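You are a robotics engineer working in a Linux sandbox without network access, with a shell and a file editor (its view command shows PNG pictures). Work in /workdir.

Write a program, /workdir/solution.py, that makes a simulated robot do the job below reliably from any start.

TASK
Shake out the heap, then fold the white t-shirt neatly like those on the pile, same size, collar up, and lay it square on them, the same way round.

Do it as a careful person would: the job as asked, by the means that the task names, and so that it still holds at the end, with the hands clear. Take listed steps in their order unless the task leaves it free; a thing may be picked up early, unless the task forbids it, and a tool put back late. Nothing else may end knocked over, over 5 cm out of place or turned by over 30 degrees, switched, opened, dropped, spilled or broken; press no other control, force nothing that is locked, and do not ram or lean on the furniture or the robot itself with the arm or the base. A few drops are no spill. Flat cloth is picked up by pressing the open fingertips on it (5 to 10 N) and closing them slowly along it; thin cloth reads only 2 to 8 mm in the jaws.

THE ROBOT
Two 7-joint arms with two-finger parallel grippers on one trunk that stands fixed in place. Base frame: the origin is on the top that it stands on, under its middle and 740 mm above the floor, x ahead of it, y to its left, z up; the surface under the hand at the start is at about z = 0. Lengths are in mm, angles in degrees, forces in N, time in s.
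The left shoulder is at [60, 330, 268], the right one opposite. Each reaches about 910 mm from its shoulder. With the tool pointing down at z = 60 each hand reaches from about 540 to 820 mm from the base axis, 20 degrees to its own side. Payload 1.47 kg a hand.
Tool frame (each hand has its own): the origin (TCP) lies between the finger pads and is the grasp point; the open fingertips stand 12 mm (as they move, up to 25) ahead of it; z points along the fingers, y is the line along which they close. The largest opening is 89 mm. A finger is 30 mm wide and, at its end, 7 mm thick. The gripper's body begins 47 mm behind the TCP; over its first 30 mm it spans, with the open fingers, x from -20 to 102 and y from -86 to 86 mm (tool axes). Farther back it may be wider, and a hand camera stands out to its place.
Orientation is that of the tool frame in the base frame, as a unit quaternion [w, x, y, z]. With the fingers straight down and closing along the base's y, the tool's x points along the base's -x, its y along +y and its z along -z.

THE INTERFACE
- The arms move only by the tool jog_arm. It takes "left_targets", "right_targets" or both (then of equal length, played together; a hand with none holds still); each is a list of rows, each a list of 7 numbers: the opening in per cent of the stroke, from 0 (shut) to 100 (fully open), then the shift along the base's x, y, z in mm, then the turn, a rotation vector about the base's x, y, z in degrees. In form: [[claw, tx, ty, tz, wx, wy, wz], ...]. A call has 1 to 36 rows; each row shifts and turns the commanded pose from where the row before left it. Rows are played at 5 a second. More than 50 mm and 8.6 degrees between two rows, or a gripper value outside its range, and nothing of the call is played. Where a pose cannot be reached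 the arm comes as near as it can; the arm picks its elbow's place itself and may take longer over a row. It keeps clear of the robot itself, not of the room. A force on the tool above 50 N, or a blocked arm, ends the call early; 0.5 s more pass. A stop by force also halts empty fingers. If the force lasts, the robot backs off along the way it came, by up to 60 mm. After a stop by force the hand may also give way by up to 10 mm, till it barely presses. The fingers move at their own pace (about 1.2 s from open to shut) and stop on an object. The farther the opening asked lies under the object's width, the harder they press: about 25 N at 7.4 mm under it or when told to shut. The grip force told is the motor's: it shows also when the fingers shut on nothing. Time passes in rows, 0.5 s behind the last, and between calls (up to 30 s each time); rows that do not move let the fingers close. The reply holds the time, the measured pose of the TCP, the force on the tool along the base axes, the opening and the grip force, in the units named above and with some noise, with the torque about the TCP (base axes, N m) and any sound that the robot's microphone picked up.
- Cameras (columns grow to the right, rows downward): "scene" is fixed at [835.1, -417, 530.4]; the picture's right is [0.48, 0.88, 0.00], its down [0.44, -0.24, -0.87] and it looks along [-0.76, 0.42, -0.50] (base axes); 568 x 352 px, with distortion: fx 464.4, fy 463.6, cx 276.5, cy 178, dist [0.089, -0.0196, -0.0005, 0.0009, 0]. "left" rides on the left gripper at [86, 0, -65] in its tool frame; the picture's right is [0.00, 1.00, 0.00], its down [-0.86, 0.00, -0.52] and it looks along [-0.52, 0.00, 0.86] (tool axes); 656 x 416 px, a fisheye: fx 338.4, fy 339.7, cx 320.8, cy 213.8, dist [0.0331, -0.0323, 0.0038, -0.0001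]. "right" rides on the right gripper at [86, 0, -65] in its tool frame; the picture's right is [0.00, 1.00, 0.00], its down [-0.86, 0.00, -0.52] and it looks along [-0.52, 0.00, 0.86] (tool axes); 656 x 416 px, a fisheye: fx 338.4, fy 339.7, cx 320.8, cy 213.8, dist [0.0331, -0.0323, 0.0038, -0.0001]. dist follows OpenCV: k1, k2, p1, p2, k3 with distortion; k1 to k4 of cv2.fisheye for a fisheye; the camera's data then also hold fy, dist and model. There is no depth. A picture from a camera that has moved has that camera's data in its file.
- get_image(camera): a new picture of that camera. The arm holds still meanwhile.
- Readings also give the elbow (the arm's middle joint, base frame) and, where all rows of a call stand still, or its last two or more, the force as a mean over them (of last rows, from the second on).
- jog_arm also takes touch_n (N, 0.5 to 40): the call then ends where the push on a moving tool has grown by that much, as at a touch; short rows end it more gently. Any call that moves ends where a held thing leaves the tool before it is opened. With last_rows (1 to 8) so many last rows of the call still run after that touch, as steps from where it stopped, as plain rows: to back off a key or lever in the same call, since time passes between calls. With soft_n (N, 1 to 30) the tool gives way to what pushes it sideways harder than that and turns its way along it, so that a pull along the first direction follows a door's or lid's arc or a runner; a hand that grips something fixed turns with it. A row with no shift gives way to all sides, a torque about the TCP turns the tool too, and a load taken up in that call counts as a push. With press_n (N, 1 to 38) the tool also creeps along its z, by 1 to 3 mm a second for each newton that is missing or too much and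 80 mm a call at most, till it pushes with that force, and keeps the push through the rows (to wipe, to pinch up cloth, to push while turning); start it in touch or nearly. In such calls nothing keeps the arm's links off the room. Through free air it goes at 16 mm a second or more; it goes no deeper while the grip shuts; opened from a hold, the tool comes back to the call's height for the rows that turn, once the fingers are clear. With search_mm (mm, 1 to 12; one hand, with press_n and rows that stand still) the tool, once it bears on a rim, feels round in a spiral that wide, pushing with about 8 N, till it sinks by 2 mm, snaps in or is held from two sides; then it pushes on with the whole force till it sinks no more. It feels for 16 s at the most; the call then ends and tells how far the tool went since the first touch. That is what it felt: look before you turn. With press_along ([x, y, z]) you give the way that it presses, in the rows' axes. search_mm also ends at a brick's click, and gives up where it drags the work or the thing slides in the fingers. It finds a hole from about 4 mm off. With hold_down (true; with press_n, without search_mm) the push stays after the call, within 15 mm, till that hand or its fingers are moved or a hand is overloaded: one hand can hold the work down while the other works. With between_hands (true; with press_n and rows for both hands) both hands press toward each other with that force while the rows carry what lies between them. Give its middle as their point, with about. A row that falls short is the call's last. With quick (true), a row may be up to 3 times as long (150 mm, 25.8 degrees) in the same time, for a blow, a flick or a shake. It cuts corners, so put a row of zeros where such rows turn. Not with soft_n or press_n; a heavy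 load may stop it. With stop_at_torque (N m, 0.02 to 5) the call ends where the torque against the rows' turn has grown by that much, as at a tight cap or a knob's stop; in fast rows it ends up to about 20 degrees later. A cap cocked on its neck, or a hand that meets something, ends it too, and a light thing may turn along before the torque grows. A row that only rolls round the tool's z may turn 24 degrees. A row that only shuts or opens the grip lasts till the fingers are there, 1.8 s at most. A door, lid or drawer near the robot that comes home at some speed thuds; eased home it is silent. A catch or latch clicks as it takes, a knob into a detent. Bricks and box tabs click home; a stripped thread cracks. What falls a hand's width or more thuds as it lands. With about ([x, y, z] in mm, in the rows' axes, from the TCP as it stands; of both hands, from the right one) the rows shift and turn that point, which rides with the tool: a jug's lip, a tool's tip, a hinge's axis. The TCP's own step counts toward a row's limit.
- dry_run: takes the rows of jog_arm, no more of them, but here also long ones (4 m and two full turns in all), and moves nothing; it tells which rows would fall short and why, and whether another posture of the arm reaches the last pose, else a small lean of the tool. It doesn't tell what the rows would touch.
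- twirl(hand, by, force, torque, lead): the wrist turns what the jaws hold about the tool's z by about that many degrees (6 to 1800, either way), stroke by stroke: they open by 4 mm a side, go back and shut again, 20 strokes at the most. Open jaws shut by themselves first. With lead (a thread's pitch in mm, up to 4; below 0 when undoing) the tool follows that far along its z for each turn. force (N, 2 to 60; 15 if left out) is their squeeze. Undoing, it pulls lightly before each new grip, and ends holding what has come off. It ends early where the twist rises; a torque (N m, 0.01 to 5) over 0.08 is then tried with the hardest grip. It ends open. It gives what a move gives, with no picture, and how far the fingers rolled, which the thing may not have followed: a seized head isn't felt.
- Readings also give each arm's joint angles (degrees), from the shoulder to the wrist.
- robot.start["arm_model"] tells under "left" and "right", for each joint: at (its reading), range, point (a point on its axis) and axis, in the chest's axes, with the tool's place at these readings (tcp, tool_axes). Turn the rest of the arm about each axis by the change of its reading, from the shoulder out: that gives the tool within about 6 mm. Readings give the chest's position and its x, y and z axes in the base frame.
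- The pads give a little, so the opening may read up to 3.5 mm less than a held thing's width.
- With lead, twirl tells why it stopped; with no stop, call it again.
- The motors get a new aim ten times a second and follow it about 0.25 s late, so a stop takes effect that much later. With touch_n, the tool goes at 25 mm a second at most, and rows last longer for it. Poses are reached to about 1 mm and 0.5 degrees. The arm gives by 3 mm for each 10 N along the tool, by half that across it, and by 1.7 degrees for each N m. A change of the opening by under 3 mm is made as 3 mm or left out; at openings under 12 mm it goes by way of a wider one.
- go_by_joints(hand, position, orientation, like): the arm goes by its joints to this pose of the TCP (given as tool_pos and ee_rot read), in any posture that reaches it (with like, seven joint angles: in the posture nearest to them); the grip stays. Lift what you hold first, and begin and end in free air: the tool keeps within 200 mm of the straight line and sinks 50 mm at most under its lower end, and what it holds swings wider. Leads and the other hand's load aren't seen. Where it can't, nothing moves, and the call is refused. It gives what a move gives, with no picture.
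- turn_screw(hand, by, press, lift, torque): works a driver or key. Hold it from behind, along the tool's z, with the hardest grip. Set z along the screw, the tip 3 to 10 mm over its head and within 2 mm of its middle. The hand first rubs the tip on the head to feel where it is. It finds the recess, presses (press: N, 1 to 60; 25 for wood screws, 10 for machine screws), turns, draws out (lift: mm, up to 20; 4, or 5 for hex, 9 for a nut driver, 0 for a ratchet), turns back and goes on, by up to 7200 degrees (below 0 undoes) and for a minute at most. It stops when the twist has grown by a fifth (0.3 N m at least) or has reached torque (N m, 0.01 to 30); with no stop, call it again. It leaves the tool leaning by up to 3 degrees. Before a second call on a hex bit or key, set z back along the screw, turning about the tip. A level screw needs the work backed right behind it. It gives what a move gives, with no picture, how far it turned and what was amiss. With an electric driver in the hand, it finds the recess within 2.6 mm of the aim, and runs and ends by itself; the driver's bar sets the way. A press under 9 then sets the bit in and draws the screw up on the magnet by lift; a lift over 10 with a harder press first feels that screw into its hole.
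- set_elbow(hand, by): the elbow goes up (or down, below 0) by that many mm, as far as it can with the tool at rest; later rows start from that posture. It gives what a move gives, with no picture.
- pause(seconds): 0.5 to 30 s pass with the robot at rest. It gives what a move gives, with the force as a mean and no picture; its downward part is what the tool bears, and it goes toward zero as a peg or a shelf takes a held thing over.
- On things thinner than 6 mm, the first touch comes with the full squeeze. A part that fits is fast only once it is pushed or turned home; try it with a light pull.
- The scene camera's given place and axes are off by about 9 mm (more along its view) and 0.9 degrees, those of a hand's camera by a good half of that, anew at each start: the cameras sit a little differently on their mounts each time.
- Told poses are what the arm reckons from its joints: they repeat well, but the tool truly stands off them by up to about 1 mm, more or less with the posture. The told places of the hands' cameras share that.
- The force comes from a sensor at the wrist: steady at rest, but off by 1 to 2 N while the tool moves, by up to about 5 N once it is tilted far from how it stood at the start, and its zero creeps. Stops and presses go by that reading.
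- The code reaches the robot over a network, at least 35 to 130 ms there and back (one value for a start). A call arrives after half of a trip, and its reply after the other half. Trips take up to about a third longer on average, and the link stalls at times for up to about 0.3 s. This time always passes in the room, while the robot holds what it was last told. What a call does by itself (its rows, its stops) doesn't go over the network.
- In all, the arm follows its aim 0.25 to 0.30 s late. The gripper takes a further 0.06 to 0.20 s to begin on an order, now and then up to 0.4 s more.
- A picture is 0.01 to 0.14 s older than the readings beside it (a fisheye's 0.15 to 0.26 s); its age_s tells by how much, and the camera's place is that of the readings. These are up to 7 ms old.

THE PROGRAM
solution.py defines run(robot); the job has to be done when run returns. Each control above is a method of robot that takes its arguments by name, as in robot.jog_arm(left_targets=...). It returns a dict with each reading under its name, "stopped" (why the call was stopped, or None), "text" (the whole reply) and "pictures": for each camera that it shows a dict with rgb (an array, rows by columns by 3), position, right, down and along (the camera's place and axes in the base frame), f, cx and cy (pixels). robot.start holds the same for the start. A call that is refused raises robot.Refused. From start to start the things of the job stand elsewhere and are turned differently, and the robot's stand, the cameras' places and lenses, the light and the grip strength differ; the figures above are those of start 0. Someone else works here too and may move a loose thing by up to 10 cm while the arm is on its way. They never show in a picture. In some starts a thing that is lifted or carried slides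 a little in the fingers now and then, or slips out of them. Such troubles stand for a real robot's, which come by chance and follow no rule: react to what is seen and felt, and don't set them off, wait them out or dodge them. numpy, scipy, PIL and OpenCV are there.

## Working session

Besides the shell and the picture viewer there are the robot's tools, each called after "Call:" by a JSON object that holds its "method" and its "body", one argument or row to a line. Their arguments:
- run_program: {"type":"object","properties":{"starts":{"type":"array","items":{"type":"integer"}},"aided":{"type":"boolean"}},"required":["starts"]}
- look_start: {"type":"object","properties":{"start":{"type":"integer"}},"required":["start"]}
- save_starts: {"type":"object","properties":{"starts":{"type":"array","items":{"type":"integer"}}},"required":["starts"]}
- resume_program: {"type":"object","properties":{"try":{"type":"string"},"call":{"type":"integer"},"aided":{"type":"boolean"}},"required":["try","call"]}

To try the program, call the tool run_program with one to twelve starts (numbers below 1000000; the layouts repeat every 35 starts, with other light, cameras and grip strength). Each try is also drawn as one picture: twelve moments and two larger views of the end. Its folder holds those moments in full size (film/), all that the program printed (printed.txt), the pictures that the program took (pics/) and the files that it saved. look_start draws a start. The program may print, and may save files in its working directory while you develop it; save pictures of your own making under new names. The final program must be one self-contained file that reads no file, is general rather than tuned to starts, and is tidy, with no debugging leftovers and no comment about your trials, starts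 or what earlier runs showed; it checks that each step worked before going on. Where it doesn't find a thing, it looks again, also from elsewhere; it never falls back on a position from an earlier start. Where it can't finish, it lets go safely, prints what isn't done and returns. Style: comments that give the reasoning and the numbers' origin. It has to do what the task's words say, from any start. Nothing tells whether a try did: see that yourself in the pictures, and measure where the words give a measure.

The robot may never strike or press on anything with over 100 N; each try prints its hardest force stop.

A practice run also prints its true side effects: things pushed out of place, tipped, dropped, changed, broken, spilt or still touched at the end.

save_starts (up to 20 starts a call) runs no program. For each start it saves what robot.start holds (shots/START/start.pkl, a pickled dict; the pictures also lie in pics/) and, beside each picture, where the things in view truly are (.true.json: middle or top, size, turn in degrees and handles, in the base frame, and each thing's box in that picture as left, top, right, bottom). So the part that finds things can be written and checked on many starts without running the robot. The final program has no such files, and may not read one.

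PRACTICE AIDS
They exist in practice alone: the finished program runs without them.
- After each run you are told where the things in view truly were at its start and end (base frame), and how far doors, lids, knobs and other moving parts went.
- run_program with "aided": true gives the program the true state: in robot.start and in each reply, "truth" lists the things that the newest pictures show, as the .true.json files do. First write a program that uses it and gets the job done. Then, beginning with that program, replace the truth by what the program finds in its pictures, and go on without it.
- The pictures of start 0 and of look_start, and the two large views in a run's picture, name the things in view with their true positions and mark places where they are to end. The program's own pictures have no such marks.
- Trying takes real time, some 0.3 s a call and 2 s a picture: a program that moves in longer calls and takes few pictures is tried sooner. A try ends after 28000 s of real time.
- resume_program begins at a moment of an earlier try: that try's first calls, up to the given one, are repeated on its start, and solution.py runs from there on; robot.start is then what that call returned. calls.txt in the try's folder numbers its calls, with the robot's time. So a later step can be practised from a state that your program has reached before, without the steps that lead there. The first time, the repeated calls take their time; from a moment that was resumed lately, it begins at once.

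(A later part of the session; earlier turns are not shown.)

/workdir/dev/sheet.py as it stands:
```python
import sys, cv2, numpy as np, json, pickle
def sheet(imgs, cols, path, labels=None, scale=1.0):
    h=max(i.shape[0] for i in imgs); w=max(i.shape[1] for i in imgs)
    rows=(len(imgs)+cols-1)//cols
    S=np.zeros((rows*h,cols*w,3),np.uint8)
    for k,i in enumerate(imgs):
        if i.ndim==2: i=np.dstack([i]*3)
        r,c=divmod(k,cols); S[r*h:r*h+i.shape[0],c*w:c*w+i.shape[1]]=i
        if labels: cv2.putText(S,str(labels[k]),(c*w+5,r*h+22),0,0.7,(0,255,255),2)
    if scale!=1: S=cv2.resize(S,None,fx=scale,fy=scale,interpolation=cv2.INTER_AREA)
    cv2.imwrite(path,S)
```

View /workdir/out/r0.png

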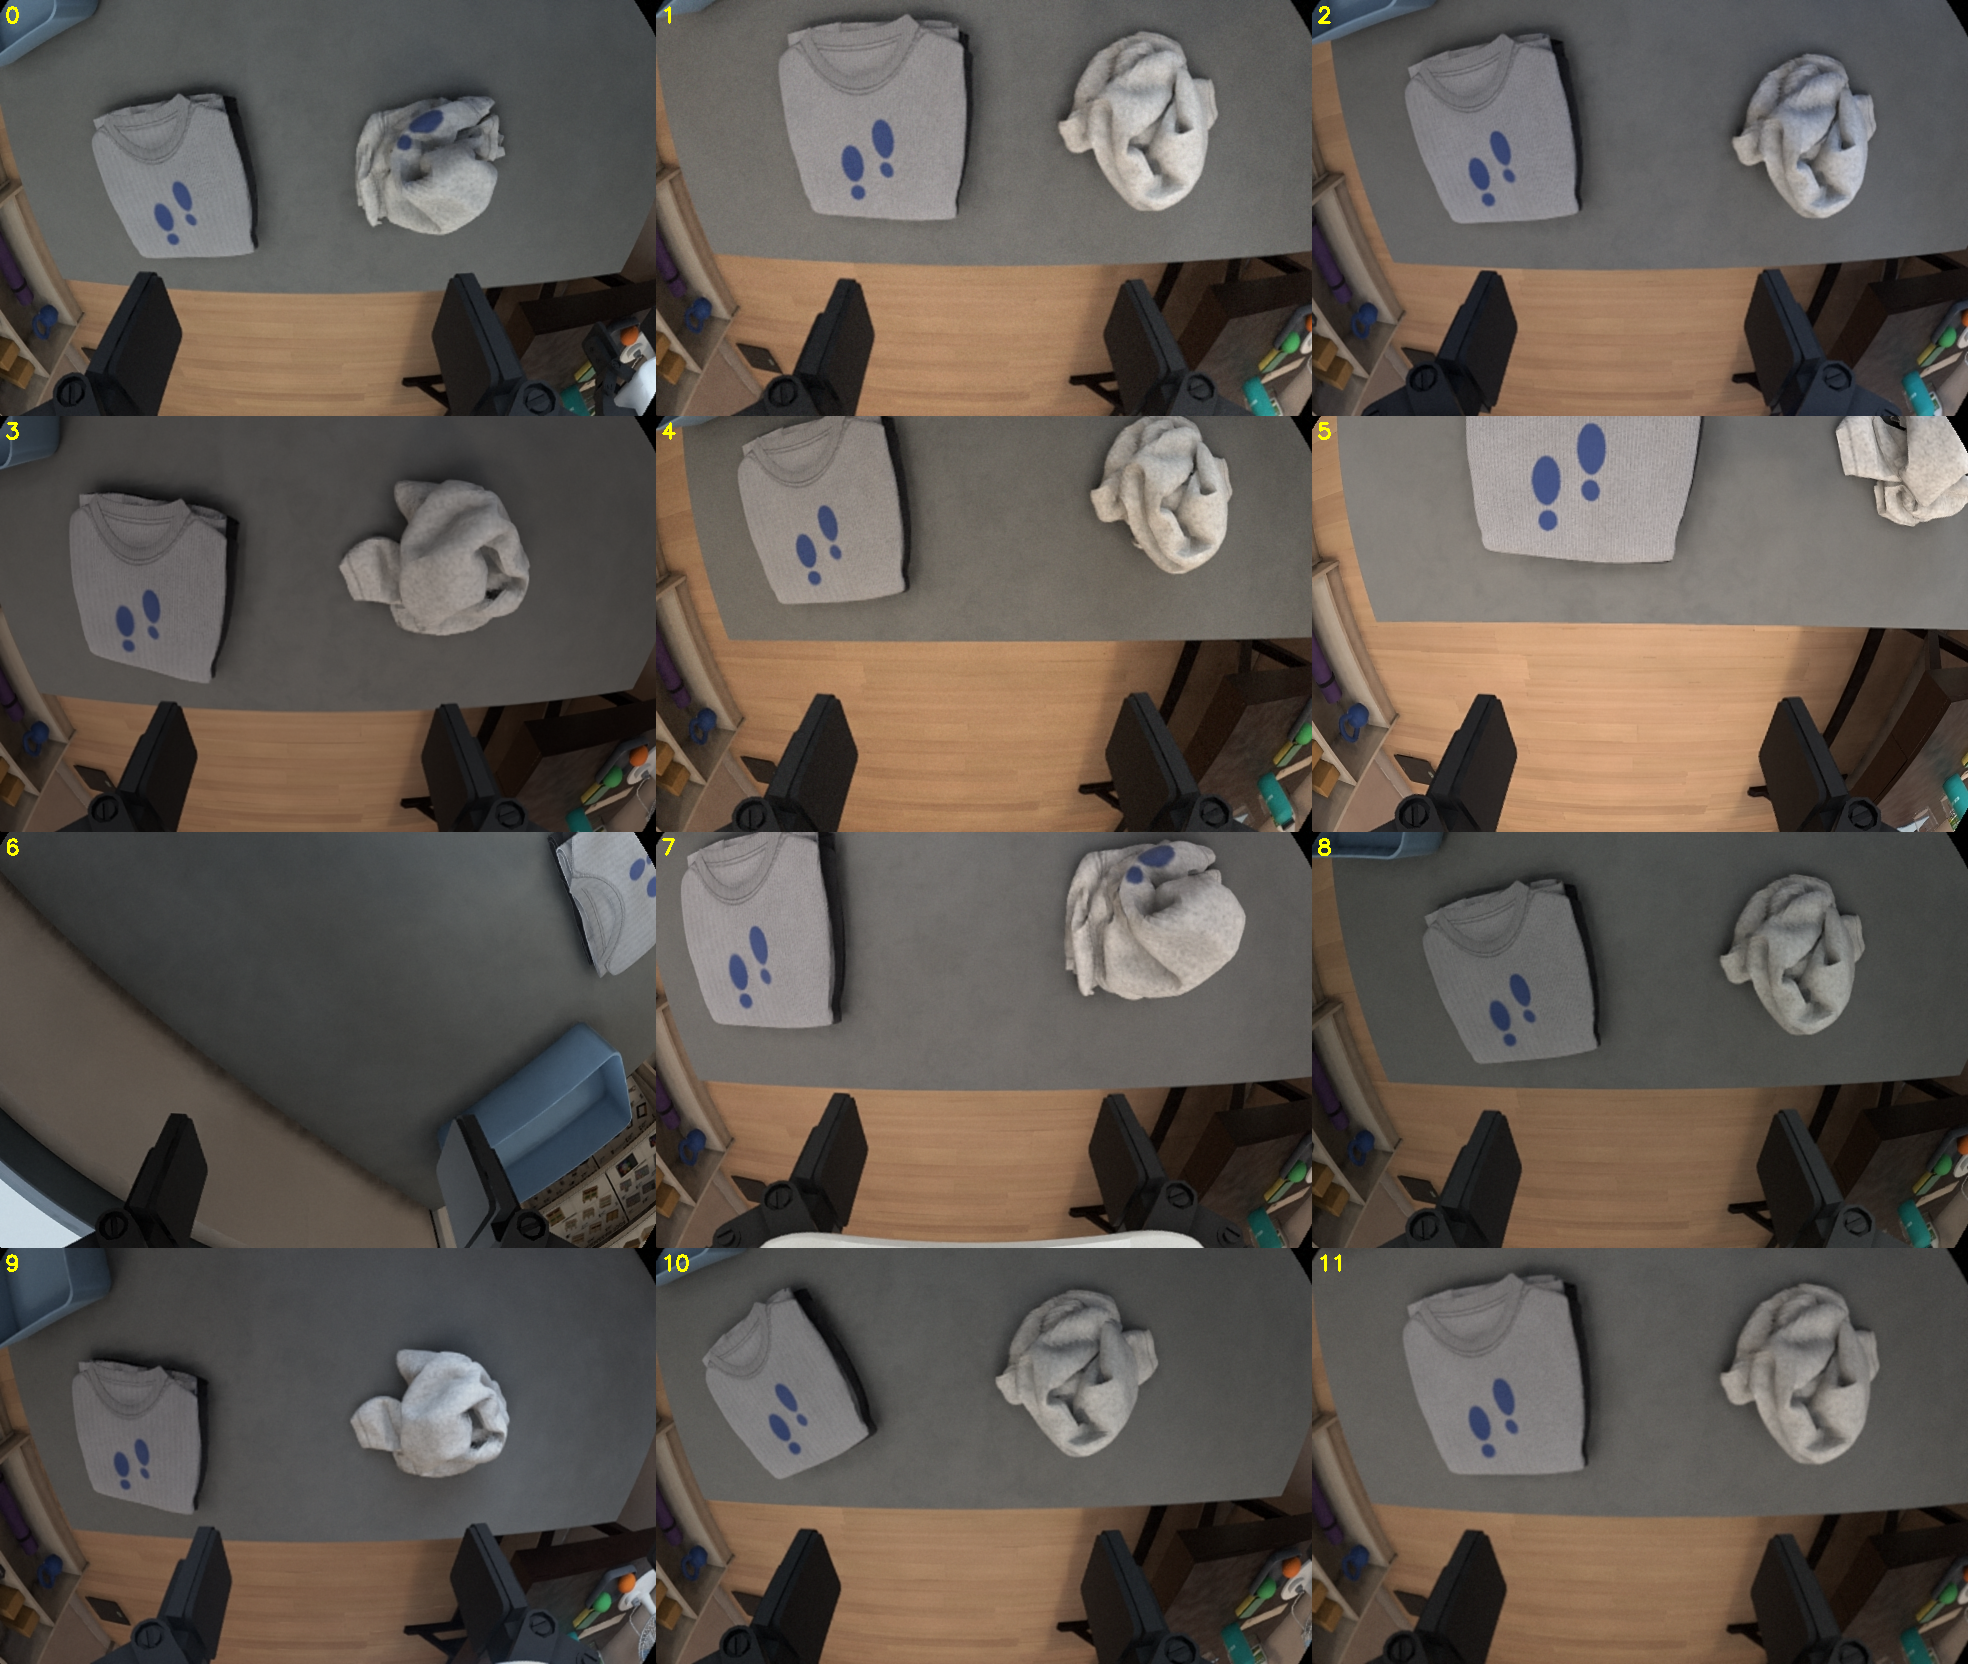

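View /workdir/out/s0.png

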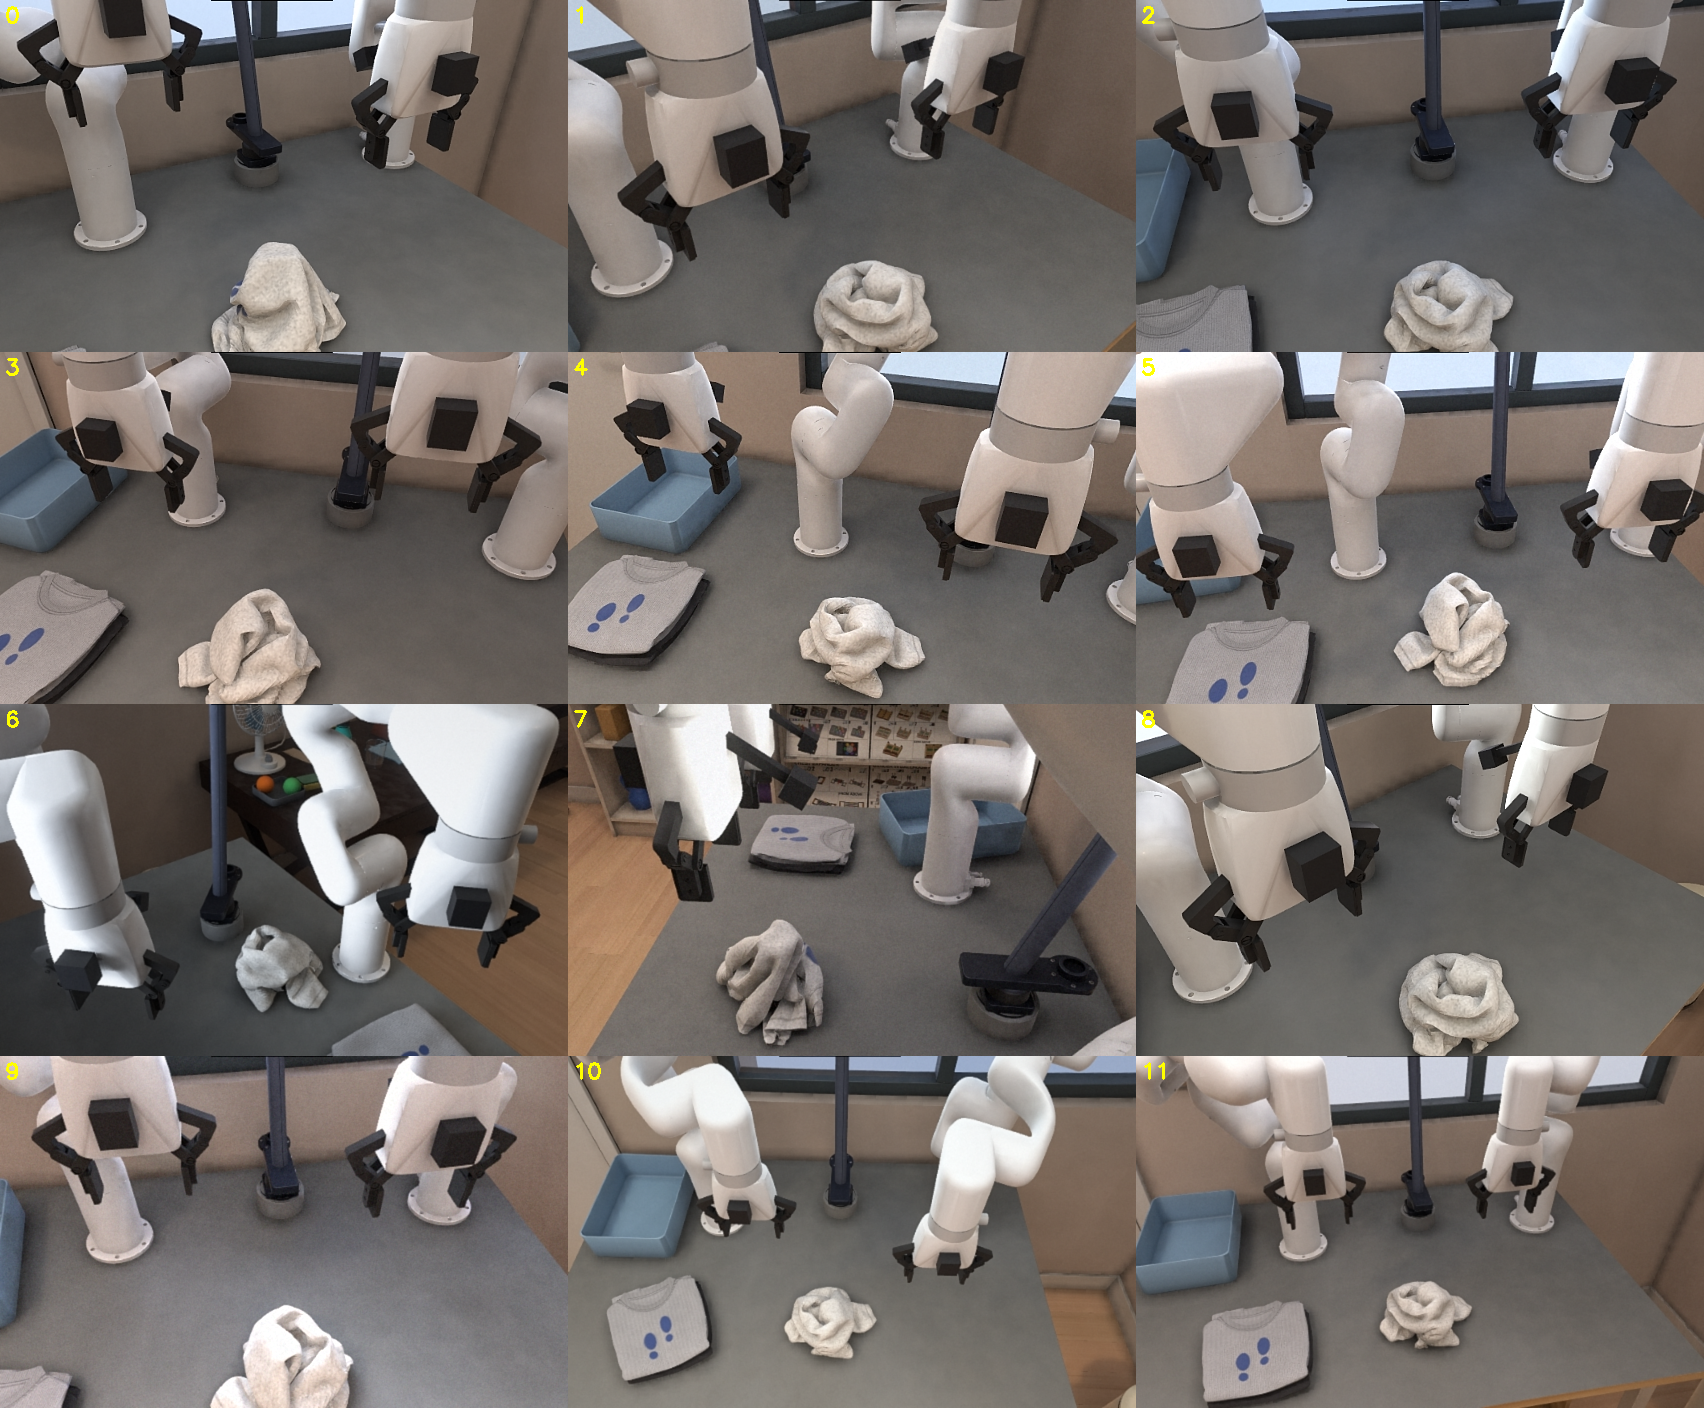

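```bash
cd /workdir; python3 - <<'E'
import sys; sys.path.insert(0,'dev')
from sheet import *
ss=[6,27,28,30]
sheet([cv2.imread(f'shots/{s}/pics/000_{c}.png') for s in ss for c in ['scene','left','right']],3,f'out/odd.png',[s for s in ss for c in range(3)])
E
```

```text
(no output)
```

View /workdir/out/odd.png

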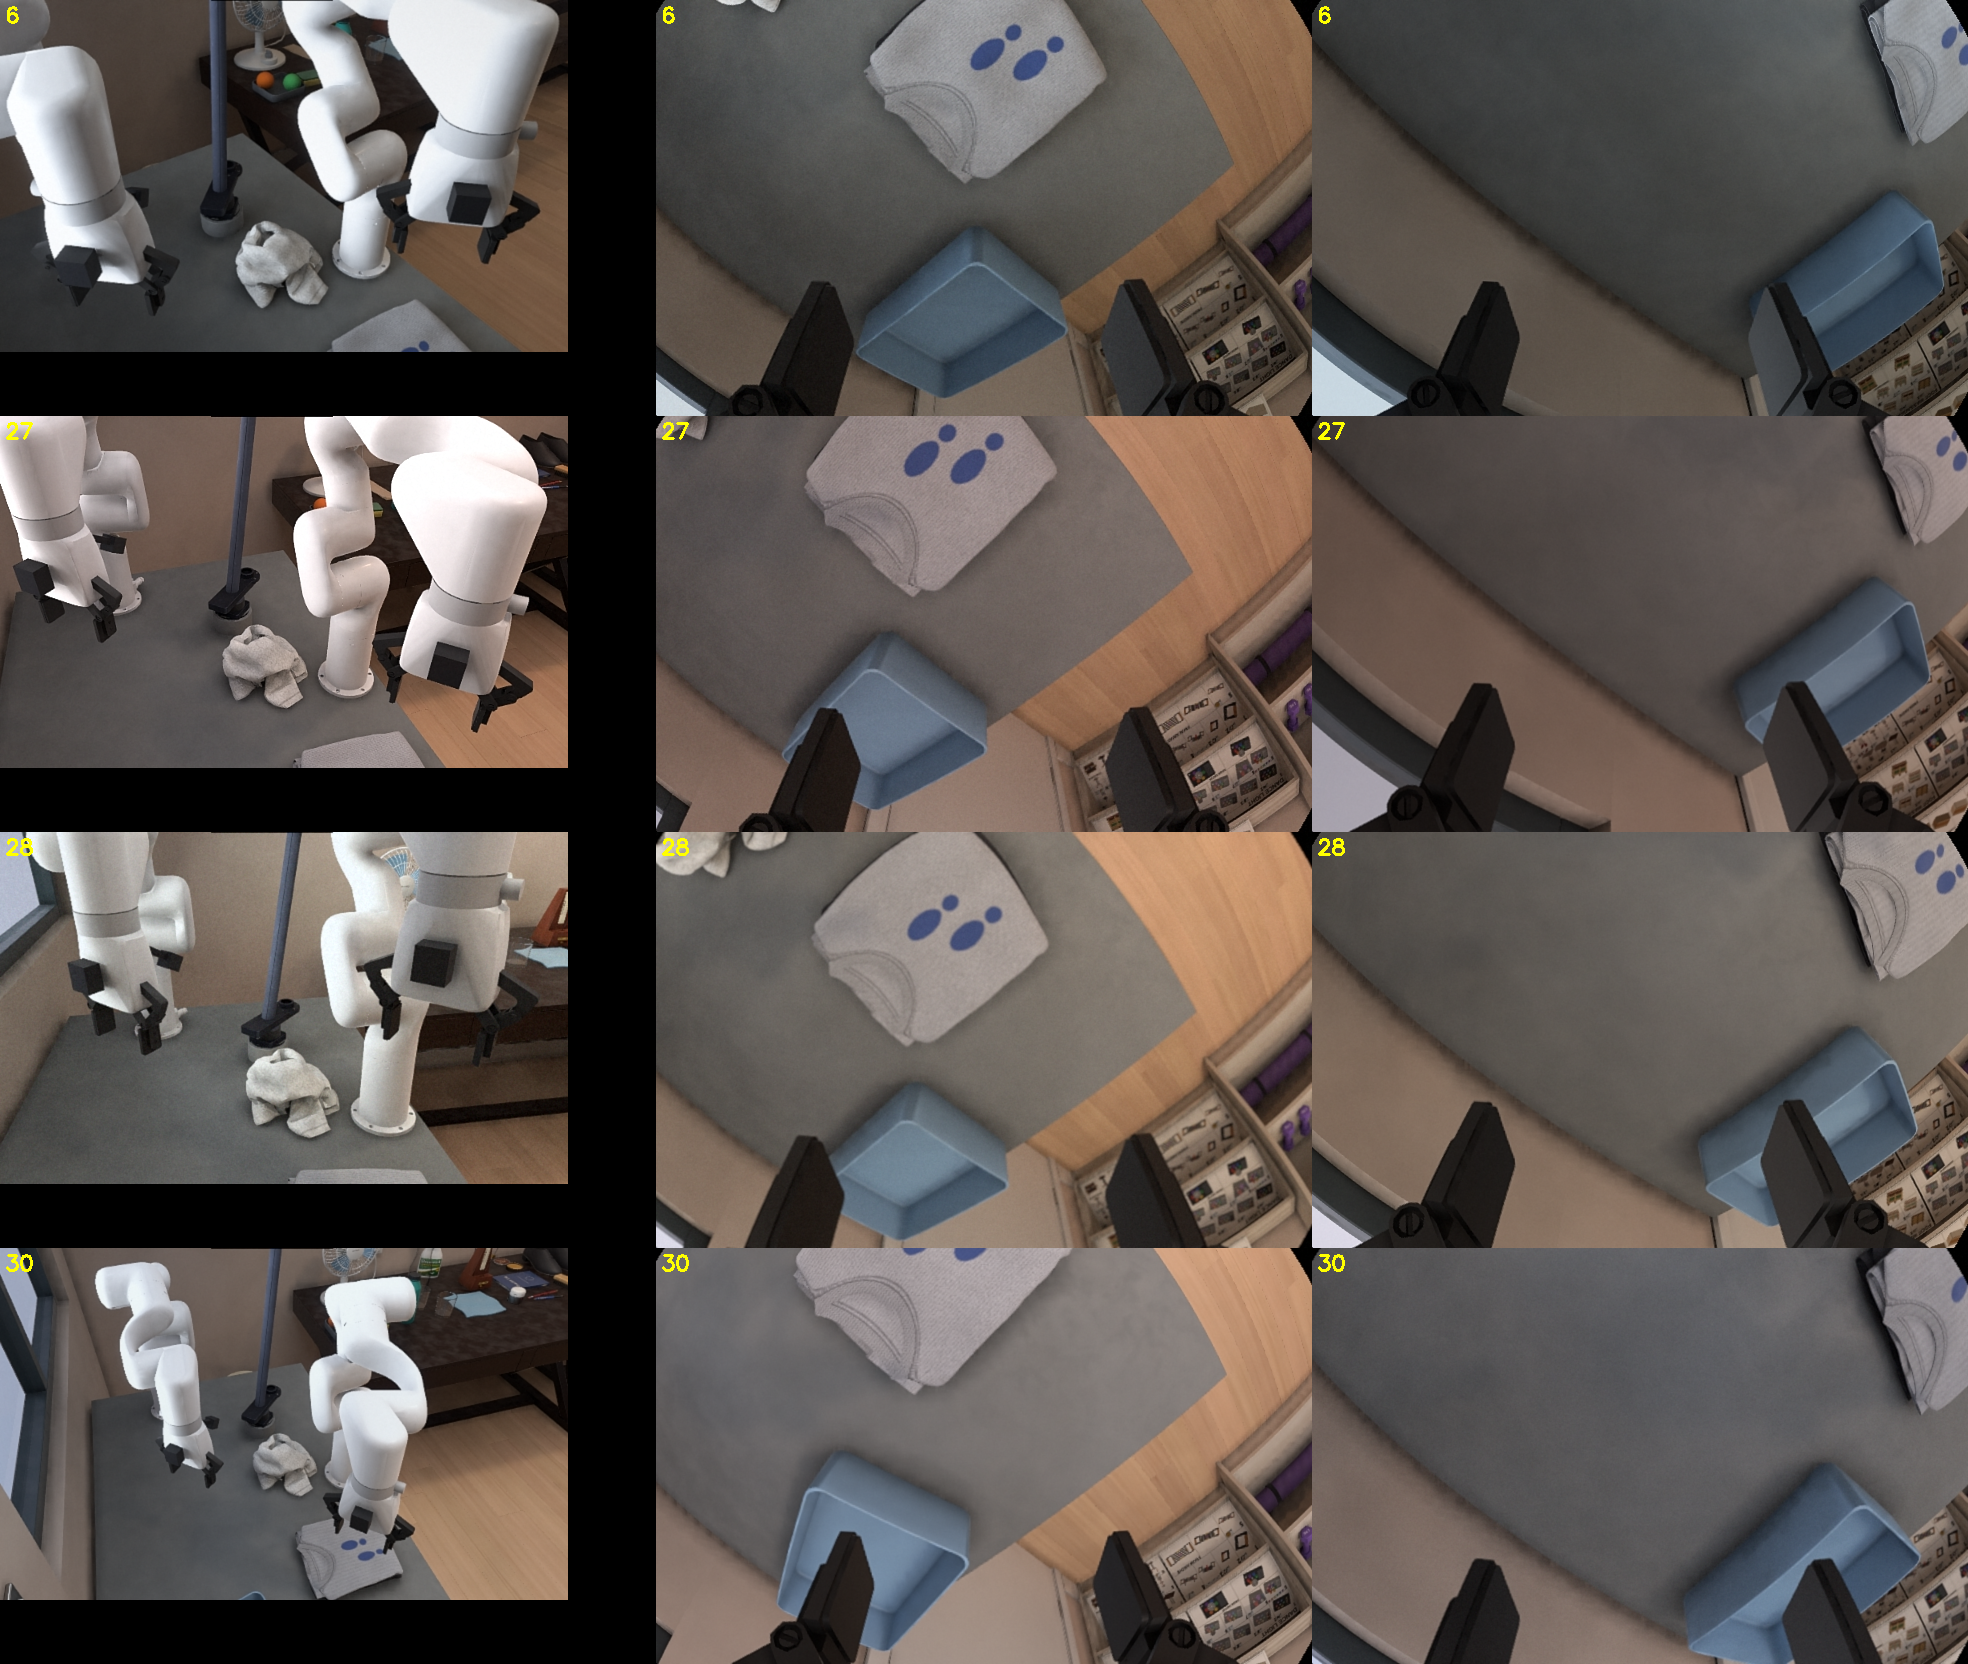

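```bash
cd /workdir; cat > dev/cam.py <<'E'
import numpy as np, cv2, json, pickle
def load(png):
    d=json.load(open(png[:-4]+'.json')); d['rgb']=cv2.imread(png)[:,:,::-1].copy()
    for k in ['position','right','down','along','dist']: d[k]=np.array(d[k],float)
    return d
def project(p,P):
    P=np.asarray(P,float); D=P-np.asarray(p['position'])
    x,y,z=D@np.asarray(p['right']),D@np.asarray(p['down']),D@np.asarray(p['along'])
    k=p['dist']
    if p['model']=='fisheye':
        r=np.hypot(x,y)+1e-9; t=np.arctan2(r,z); t2=t*t
        td=t*(1+t2*(k[0]+t2*(k[1]+t2*(k[2]+t2*k[3]))))
        u,v=x/r*td,y/r*td; ok=t<1.15
    else:
        zz=np.maximum(z,1e-3); a,b=x/zz,y/zz; r2=a*a+b*b; s=1+r2*(k[0]+r2*(k[1]+r2*k[4]))
        u=a*s+2*k[2]*a*b+k[3]*(r2+2*a*a); v=b*s+k[2]*(r2+2*b*b)+2*k[3]*a*b; ok=(z>0)&(r2<1)
    return np.stack([np.where(ok,p['f']*u+p['cx'],-1e4),np.where(ok,p['fy']*v+p['cy'],-1e4)],-1)
def top(p,x0=-200,x1=900,y0=-900,y1=900,res=2,z=0):
    # rows: x increasing downward, cols: y increasing to right (as hand cameras)
    X,Y=np.meshgrid(np.arange(x0,x1,res),np.arange(y0,y1,res),indexing='ij')
    uv=project(p,np.stack([X,Y,np.full(X.shape,z)],-1)).astype(np.float32)
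    im=cv2.remap(p['rgb'],uv[...,0],uv[...,1],cv2.INTER_LINEAR)
    h,w=p['rgb'].shape[:2]
    ok=(uv[...,0]>=0)&(uv[...,0]<w-1)&(uv[...,1]>=0)&(uv[...,1]<h-1)
    return im,ok
def grid(im,x0=-200,x1=900,y0=-900,y1=900,res=2,step=100):
    im=im.copy()
    for x in range(-(-x0//step)*step,x1,step):
        cv2.putText(im,str(x),(2,int((x-x0)/res)),0,0.35,(255,255,0),1)
        for y in range(-(-y0//step)*step,y1,step):
            cv2.circle(im,(int((y-y0)/res),int((x-x0)/res)),1,(255,255,0),-1)
    for y in range(-(-y0//step)*step,y1,step): cv2.putText(im,str(y),(int((y-y0)/res)-10,10),0,0.35,(255,255,0),1)
    return im
E
python3 - <<'E'
import sys; sys.path.insert(0,'dev')
from sheet import *; from cam import *
ims=[]
ss=[0,10,9,22,6,30]
for s in ss:
    d=pickle.load(open(f'shots/{s}/start.pkl','rb'))
    T=None
    for c in ['scene','left','right']:
        im,ok=top(d['pictures'][c])
        if c=='right' and s in (6,30): continue
        if T is None: T=im
        else: T[ok]=im[ok]
    ims.append(grid(T)[:,:,::-1])
sheet(ims,2,'out/tops.png',ss)
E
```

```text
(no output)
```

View /workdir/out/tops.png

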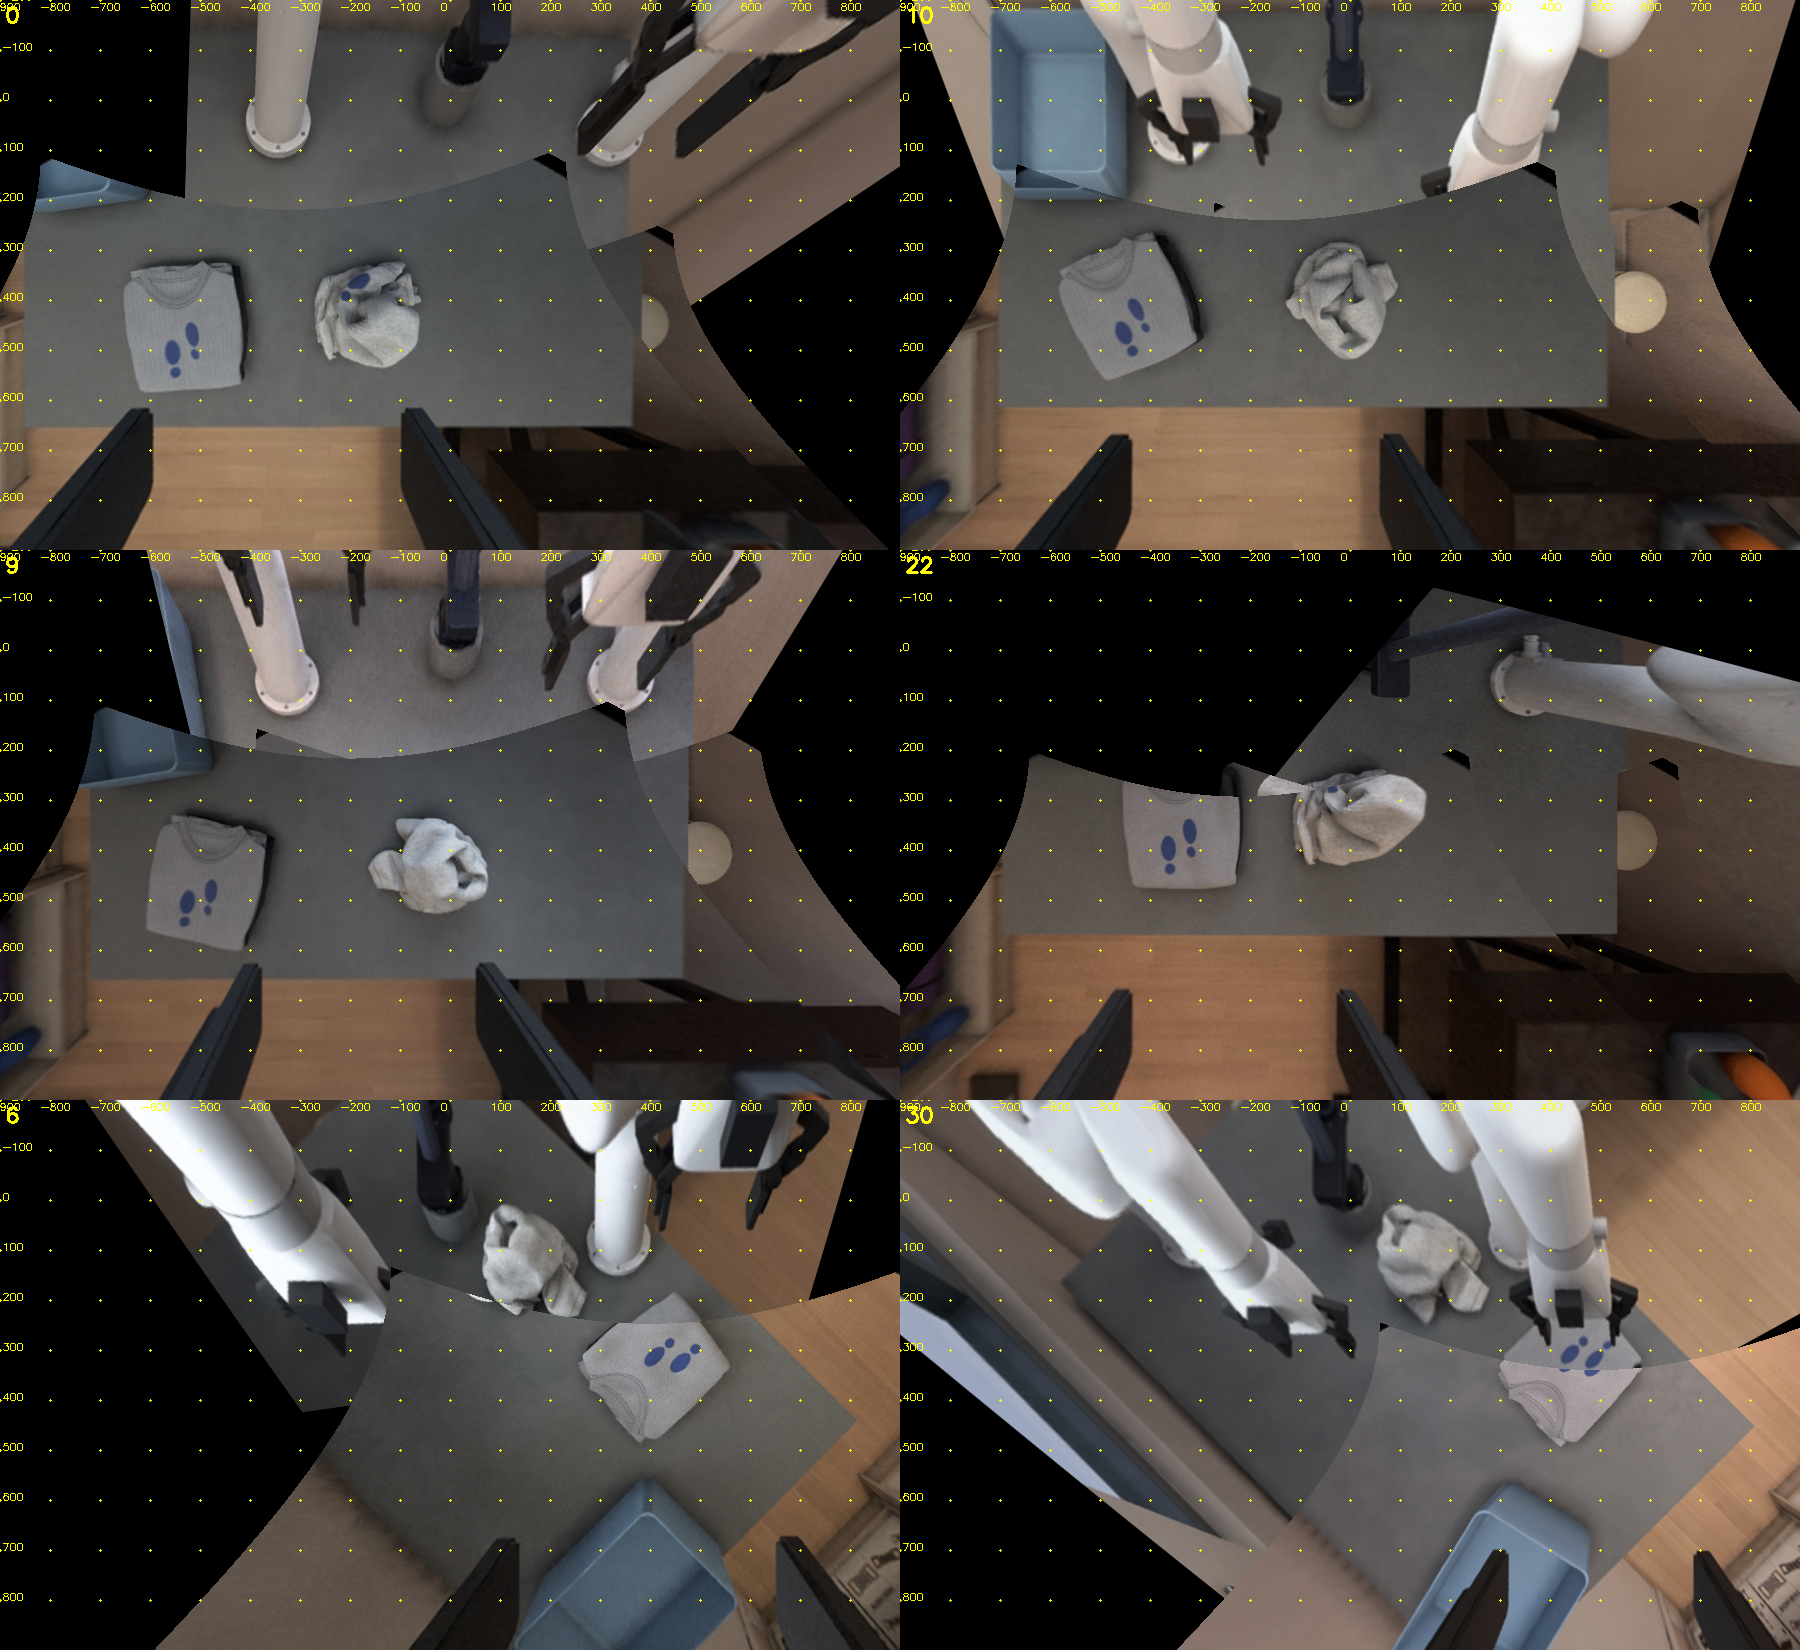

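```bash
cd /workdir; cat > dev/lib0.py <<'E'
import numpy as np, cv2, time, pickle
from scipy.spatial.transform import Rotation as Rot, Slerp
DOWN=Rot.from_quat([0,1,0,0])
def ori(yaw=0,pitch=0,roll=0):
    # pitch>0: fingers lean back toward robot (camera looks more straight down); yaw about base z
    return Rot.from_euler('z',yaw,degrees=True)*Rot.from_euler('y',pitch,degrees=True)*Rot.from_euler('x',roll,degrees=True)*DOWN
class Bot:
    def __init__(s,robot):
        s.r=robot; s.last=robot.start; s.claw={h:(100. if s.last[h+'_width']>40 else 0.) for h in ('left','right')}; s.t0=time.time(); s.n=0
    def pos(s,h): return np.array(s.last[h+'_tool_pos'],float)
    def rot(s,h):
        w,x,y,z=s.last[h+'_ee_rot']; return Rot.from_quat([x,y,z,w])
    def log(s,tag=''):
        r=s.last
        print(f"[{time.time()-s.t0:6.1f}] t={r['time']:.1f} {tag} L{r['left_tool_pos']} w{r['left_width']} F{r['left_contact_force']} R{r['right_tool_pos']} w{r['right_width']} F{r['right_contact_force']} stop={r['stopped']}")
        if 'truth' in r:
            for t in r['truth']:
                if 'white' in t['name']: print('      ',{k:v for k,v in t.items() if k not in('name','box','corners')})
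    def jog(s,rows,tag='',**kw):
        n=len(next(iter(rows.values())))
        for i in range(0,n,36):
            s.last=s.r.jog_arm(**{h+'_targets':[list(map(float,x)) for x in v[i:i+36]] for h,v in rows.items()},**kw)
            s.log(tag)
            if s.last['stopped']: break
        return s.last
    def path(s,paths,step=45,turn=8,tag='',hold=0,**kw):
        """paths: hand -> list of (pos,rot or None); all same length"""
        cur={h:(s.pos(h),s.rot(h)) for h in paths}; rows={h:[] for h in paths}
        for k in range(len(next(iter(paths.values())))):
            d={}
            for h in paths:
                p,R=paths[h][k]; p=cur[h][0] if p is None else np.array(p,float); R=cur[h][1] if R is None else R
                d[h]=(p-cur[h][0],(R*cur[h][1].inv()).as_rotvec(degrees=True)); cur[h]=(p,R)
            n=max(1,int(np.ceil(max(max(np.linalg.norm(a)/step,np.linalg.norm(b)/turn) for a,b in d.values()))))
            for h in paths: rows[h]+=[[s.claw[h],*(d[h][0]/n),*(d[h][1]/n)]]*n
        for h in paths: rows[h]+=[[s.claw[h],0,0,0,0,0,0]]*hold
        return s.jog(rows,tag,**kw)
    def move(s,h,p,R=None,**kw): return s.path({h:[(p,R)]},**kw)
    def move2(s,pl,pr,Rl=None,Rr=None,**kw): return s.path({'left':[(pl,Rl)],'right':[(pr,Rr)]},**kw)
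    def grip(s,hs,c,n=1,**kw):
        if isinstance(hs,str): hs=[hs]
        rows={}
        for h in hs:
            rows[h]=[[x,0,0,0,0,0,0] for x in np.linspace(s.claw[h],c,n+1)[1:]]; s.claw[h]=c
        return s.jog(rows,'grip',**kw)
    def look(s,c,tag=''):
        r=s.r.get_image(camera=c); s.last={**s.last,**r} if 'time' in r else s.last
        s.n+=1
        print('   pic',s.n,c,tag)
        if 'truth' in r:
            for t in r['truth']:
                if 'white' in t['name']: print('      ',{k:v for k,v in t.items() if k not in('name','box','corners')})
        return r['pictures'][c]
E
cat > dev/e1.py <<'E'
def run(robot):
    b=Bot(robot)
    T={t['name']:t for t in robot.start['truth']}
    c=np.array(T['white t-shirt']['centre'])
    b.move2([c[0],c[1],200],[350,-480,350],ori(),ori())
    print(b.last.keys()); print(b.last['text'])
    b.move('left',[c[0],c[1],40],step=25)
    b.look('scene')
    b.grip('left',0)
    b.move('left',[400,0,350])
    b.look('scene')
    b.move('left',[400,0,620])
    b.look('scene')
    b.move('right',[350,-380,350],ori(90,-45))
    b.look('right')
    print(b.last['text'])
    print(robot.dry_run(left_targets=[[0,0,0,100,0,0,0],[0,0,0,100,0,0,0],[0,0,0,100,0,0,0]]))
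E
cat dev/lib0.py dev/e1.py > solution.py
```

```text
(no output)
```

Call:
{"method": "run_program", "body": {
  "starts": [10],
  "aided": true
}}

```text
start 10: the program ran to its end; ended at 15 s after 11 calls; force stops 0; side effects: shirt is still touched; picture: runs/004_start10/film.png
truly, at the start (base frame, mm): white t-shirt middle [386.0, -20.0, 36.0], its own corners (two of the hem, then the upper outer ends) [[399.0, -89.0, 2.0], [369.0, -44.0, 2.0], [384.0, 88.0, 1.0], [463.0, -47.0, 11.0]], the middle of its top edge [393.0, 18.0, 40.0], 16% lying open; folded grey t-shirt middle [403.0, -413.0, 31.0], turned 116.0 degrees; folded black t-shirt middle [400.0, -406.0, 10.0], turned 113.0 degrees
truly, at the end (base frame, mm): white t-shirt middle [394.0, 0.0, 493.0], its own corners (two of the hem, then the upper outer ends) [[365.0, -28.0, 355.0], [356.0, 2.0, 429.0], [378.0, 41.0, 419.0], [467.0, -17.0, 460.0]], the middle of its top edge [411.0, 11.0, 501.0], 12% lying open; folded grey t-shirt middle [403.0, -413.0, 31.0], turned 116.0 degrees; folded black t-shirt middle [400.0, -406.0, 10.0], turned 113.0 degrees
11, 'neck': [411.0, 11.0, 501.0]}
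[  85.3] t=15.2  L[399.4, 0.9, 534.3] w20.0 F[0.4, -0.2, -0.9] R[349.3, -404.2, 350.4] w88.8 F[0.0, 0.0, -0.3] stop=None
       {'centre': [394.0, 0.0, 493.0], 'top_z': 571.0, 'own_corners': [[365.0, -31.0, 355.0], [357.0, 2.0, 429.0], [378.0, 41.0, 420.0], [467.0, -17.0, 460.0]], 'lies_open': 0.12, 'neck': [411.0, 11.0, 501.0]}
   pic 4 right 
       {'centre': [394.0, 0.0, 493.0], 'top_z': 571.0, 'own_corners': [[365.0, -29.0, 355.0], [357.0, 2.0, 429.0], [379.0, 43.0, 420.0], [467.0, -17.0, 460.0]], 'lies_open': 0.12, 'neck': [411.0, 11.0, 501.0]}
time: 15.2
left_tool_pos: [399.4, 0.9, 534.3]
left_ee_rot: [-0.001, 0.001, 1.0, -0.001]
left_contact_force: [0.4, -0.2, -0.9]
left_torque: [0.0, 0.05, -0.02]
left_width: 20.0
left_grip_force: 20.2
left_joint angles: [43.3, 29.2, 2.5, 20.0, -1.4, 130.9, -135.5]
left_elbow: [195.9, 199.0, 498.1]
right_tool_pos: [349.3, -404.2, 350.4]
right_ee_rot: [0.218, -0.523, 0.795, 0.216]
right_contact_force: [0.0, 0.0, -0.3]
right_torque: [0.02, 0.01, 0.01]
right_width: 88.8
right_grip_force: 0.1
right_joint angles: [154.7, -115.7, 20.3, 114.7, -54.6, 161.4, -153.9]
right_elbow: [309.9, -468.9, 186.1]
right hand out of reach, approached as far as the arm can: row 11 (row 11: the arm would meet the robot's body; short by 8.0 mm and 8.0 degrees)
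right joints allow a turn about the tool's z of: [300.0, 0.0]
chest position: [-0.1, 0.0, 268.1]
chest axes: [[1.0, 0.0001, 0.0], [-0.0001, 1.0, 0.0], [0.0, 0.0, 1.0]]
{'stopped': None, 'text': 'left hand would fall short: row 1, 2, 3 (row 1: the arm is stretched; short by 99.0 mm and 0.0 degrees; no clear posture reaches the last pose from here)', 'left hand would fall short': 'row 1, 2, 3 (row 1: the arm is stretched; short by 99.0 mm and 0.0 degrees; no clear posture reaches the last pose from here)', 'truth': [{'name': 'white t-shirt', 'centre': [394.0, 0.0, 493.0], 'corners': [[492.0, -20.0, 514.0], [468.0, 63.0, 442.0], [301.0, 50.0, 442.0], [311.0, -38.0, 408.0]], 'top_z': 571.0, 'own_corners': [[365.0, -28.0, 355.0], [357.0, 2.0, 429.0], [378.0, 41.0, 420.0], [467.0, -17.0, 460.0]], 'lies_open': 0.11, 'neck': [411.0, 11.0, 501.0]}, {'name': 'folded grey t-shirt', 'centre': [403.0, -413.0, 31.0], 'size': [215.0, 244.0, 21.0], 'yaw': 116.0, 'tilt': 0, 'foot_top_z': [21.0, 41.0]}, {'name': 'folded black t-shirt', 'centre': [400.0, -406.0, 10.0], 'size': [215.0, 244.0, 21.0], 'yaw': 113.0, 'tilt': 0, 'foot_top_z': [-2.0, 22.0]}], 'pictures': {}}
```

```bash
cd /workdir; ls -R runs/004_start10; cut -c1-200 runs/004_start10/printed.txt | grep -v centre; cut -c1-200 runs/004_start10/calls.txt
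```

```text
runs/004_start10:
calls.txt
film
film.png
pics
printed.txt
solution.py

runs/004_start10/film:
00_0s.png
01_0s.png
02_4s.png
03_4s.png
04_4s.png
05_9s.png
06_9s.png
07_11s.png
08_11s.png
09_11s.png
10_15s.png
11_15s.png

runs/004_start10/pics:
000_left.json
000_left.png
000_right.json
000_right.png
000_scene.json
000_scene.png
003_scene.json
003_scene.png
006_scene.json
006_scene.png
008_scene.json
008_scene.png
010_right.json
010_right.png
[   1.0] t=2.2  L[385.9, -20.6, 200.2] w88.8 F[0.2, -0.1, 0.1] R[350.5, -481.1, 349.6] w88.8 F[0.3, 0.0, 0.0] stop=None
dict_keys(['stopped', 'text', 'time', 'left_tool_pos', 'left_ee_rot', 'left_contact_force', 'left_torque', 'left_width', 'left_grip_force', 'left_joint angles', 'left_elbow', 'right_tool_pos', 'right_
time: 2.2
left_tool_pos: [385.9, -20.6, 200.2]
left_ee_rot: [0.0, 0.0, 1.0, 0.001]
left_contact_force: [0.2, -0.1, 0.1]
left_torque: [0.0, 0.01, -0.01]
left_width: 88.8
left_grip_force: 0.1
left_joint angles: [48.7, 3.4, -1.6, 117.7, 0.0, 59.0, -132.9]
left_elbow: [107.2, 279.0, 557.0]
right_tool_pos: [350.5, -481.1, 349.6]
right_ee_rot: [0.0, 0.0, 1.0, 0.002]
right_contact_force: [0.3, 0.0, 0.0]
right_torque: [0.0, 0.03, 0.0]
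right_width: 88.8
right_grip_force: 0.1
right_joint angles: [54.2, -57.6, -45.6, 120.5, -38.2, 103.7, -165.1]
right_elbow: [-43.0, -537.0, 456.1]
left joints allow a turn about the tool's z of: [40.0, -310.0]
right joints allow a turn about the tool's z of: [360.0, -50.0]
chest position: [-0.1, 0.0, 268.1]
chest axes: [[1.0, 0.0, 0.0], [0.0, 1.0, 0.0], [0.0, 0.0, 1.0]]
[   5.5] t=4.2  L[386.8, -19.5, 40.9] w88.8 F[0.2, -0.1, 1.9] R[350.6, -480.1, 350.1] w88.8 F[-0.2, 0.0, -0.1] stop=None
   pic 1 scene 
[  25.9] t=7.0 grip L[387.4, -20.4, 43.0] w21.1 F[0.2, 1.3, 7.8] R[350.6, -480.1, 350.1] w88.8 F[-0.2, -0.1, 0.0] stop=None
[  43.2] t=9.1  L[398.8, 1.4, 346.4] w20.4 F[0.2, 0.1, -0.9] R[350.7, -480.1, 350.0] w88.8 F[0.2, -0.1, 0.0] stop=None
   pic 2 scene 
[  59.4] t=11.2  L[398.9, 0.6, 534.0] w20.0 F[-0.1, -0.2, -0.8] R[350.7, -480.1, 350.0] w88.8 F[-0.2, -0.1, 0.2] stop=None
   pic 3 scene 
[  85.3] t=15.2  L[399.4, 0.9, 534.3] w20.0 F[0.4, -0.2, -0.9] R[349.3, -404.2, 350.4] w88.8 F[0.0, 0.0, -0.3] stop=None
   pic 4 right 
time: 15.2
left_tool_pos: [399.4, 0.9, 534.3]
left_ee_rot: [-0.001, 0.001, 1.0, -0.001]
left_contact_force: [0.4, -0.2, -0.9]
left_torque: [0.0, 0.05, -0.02]
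left_width: 20.0
left_grip_force: 20.2
left_joint angles: [43.3, 29.2, 2.5, 20.0, -1.4, 130.9, -135.5]
left_elbow: [195.9, 199.0, 498.1]
right_tool_pos: [349.3, -404.2, 350.4]
right_ee_rot: [0.218, -0.523, 0.795, 0.216]
right_contact_force: [0.0, 0.0, -0.3]
right_torque: [0.02, 0.01, 0.01]
right_width: 88.8
right_grip_force: 0.1
right_joint angles: [154.7, -115.7, 20.3, 114.7, -54.6, 161.4, -153.9]
right_elbow: [309.9, -468.9, 186.1]
right hand out of reach, approached as far as the arm can: row 11 (row 11: the arm would meet the robot's body; short by 8.0 mm and 8.0 degrees)
right joints allow a turn about the tool's z of: [300.0, 0.0]
chest position: [-0.1, 0.0, 268.1]
chest axes: [[1.0, 0.0001, 0.0], [-0.0001, 1.0, 0.0], [0.0, 0.0, 1.0]]
{'stopped': None, 'text': 'left hand would fall short: row 1, 2, 3 (row 1: the arm is stretched; short by 99.0 mm and 0.0 degrees; no clear posture reaches the last pose from here)', 'left hand would 
1 2.2 s jog_arm
2 4.2 s jog_arm
3 4.3 s get_image
4 7.0 s jog_arm
5 9.1 s jog_arm
6 9.2 s get_image
7 11.2 s jog_arm
8 11.2 s get_image
9 15.2 s jog_arm
10 15.2 s get_image
11 15.3 s dry_run
```

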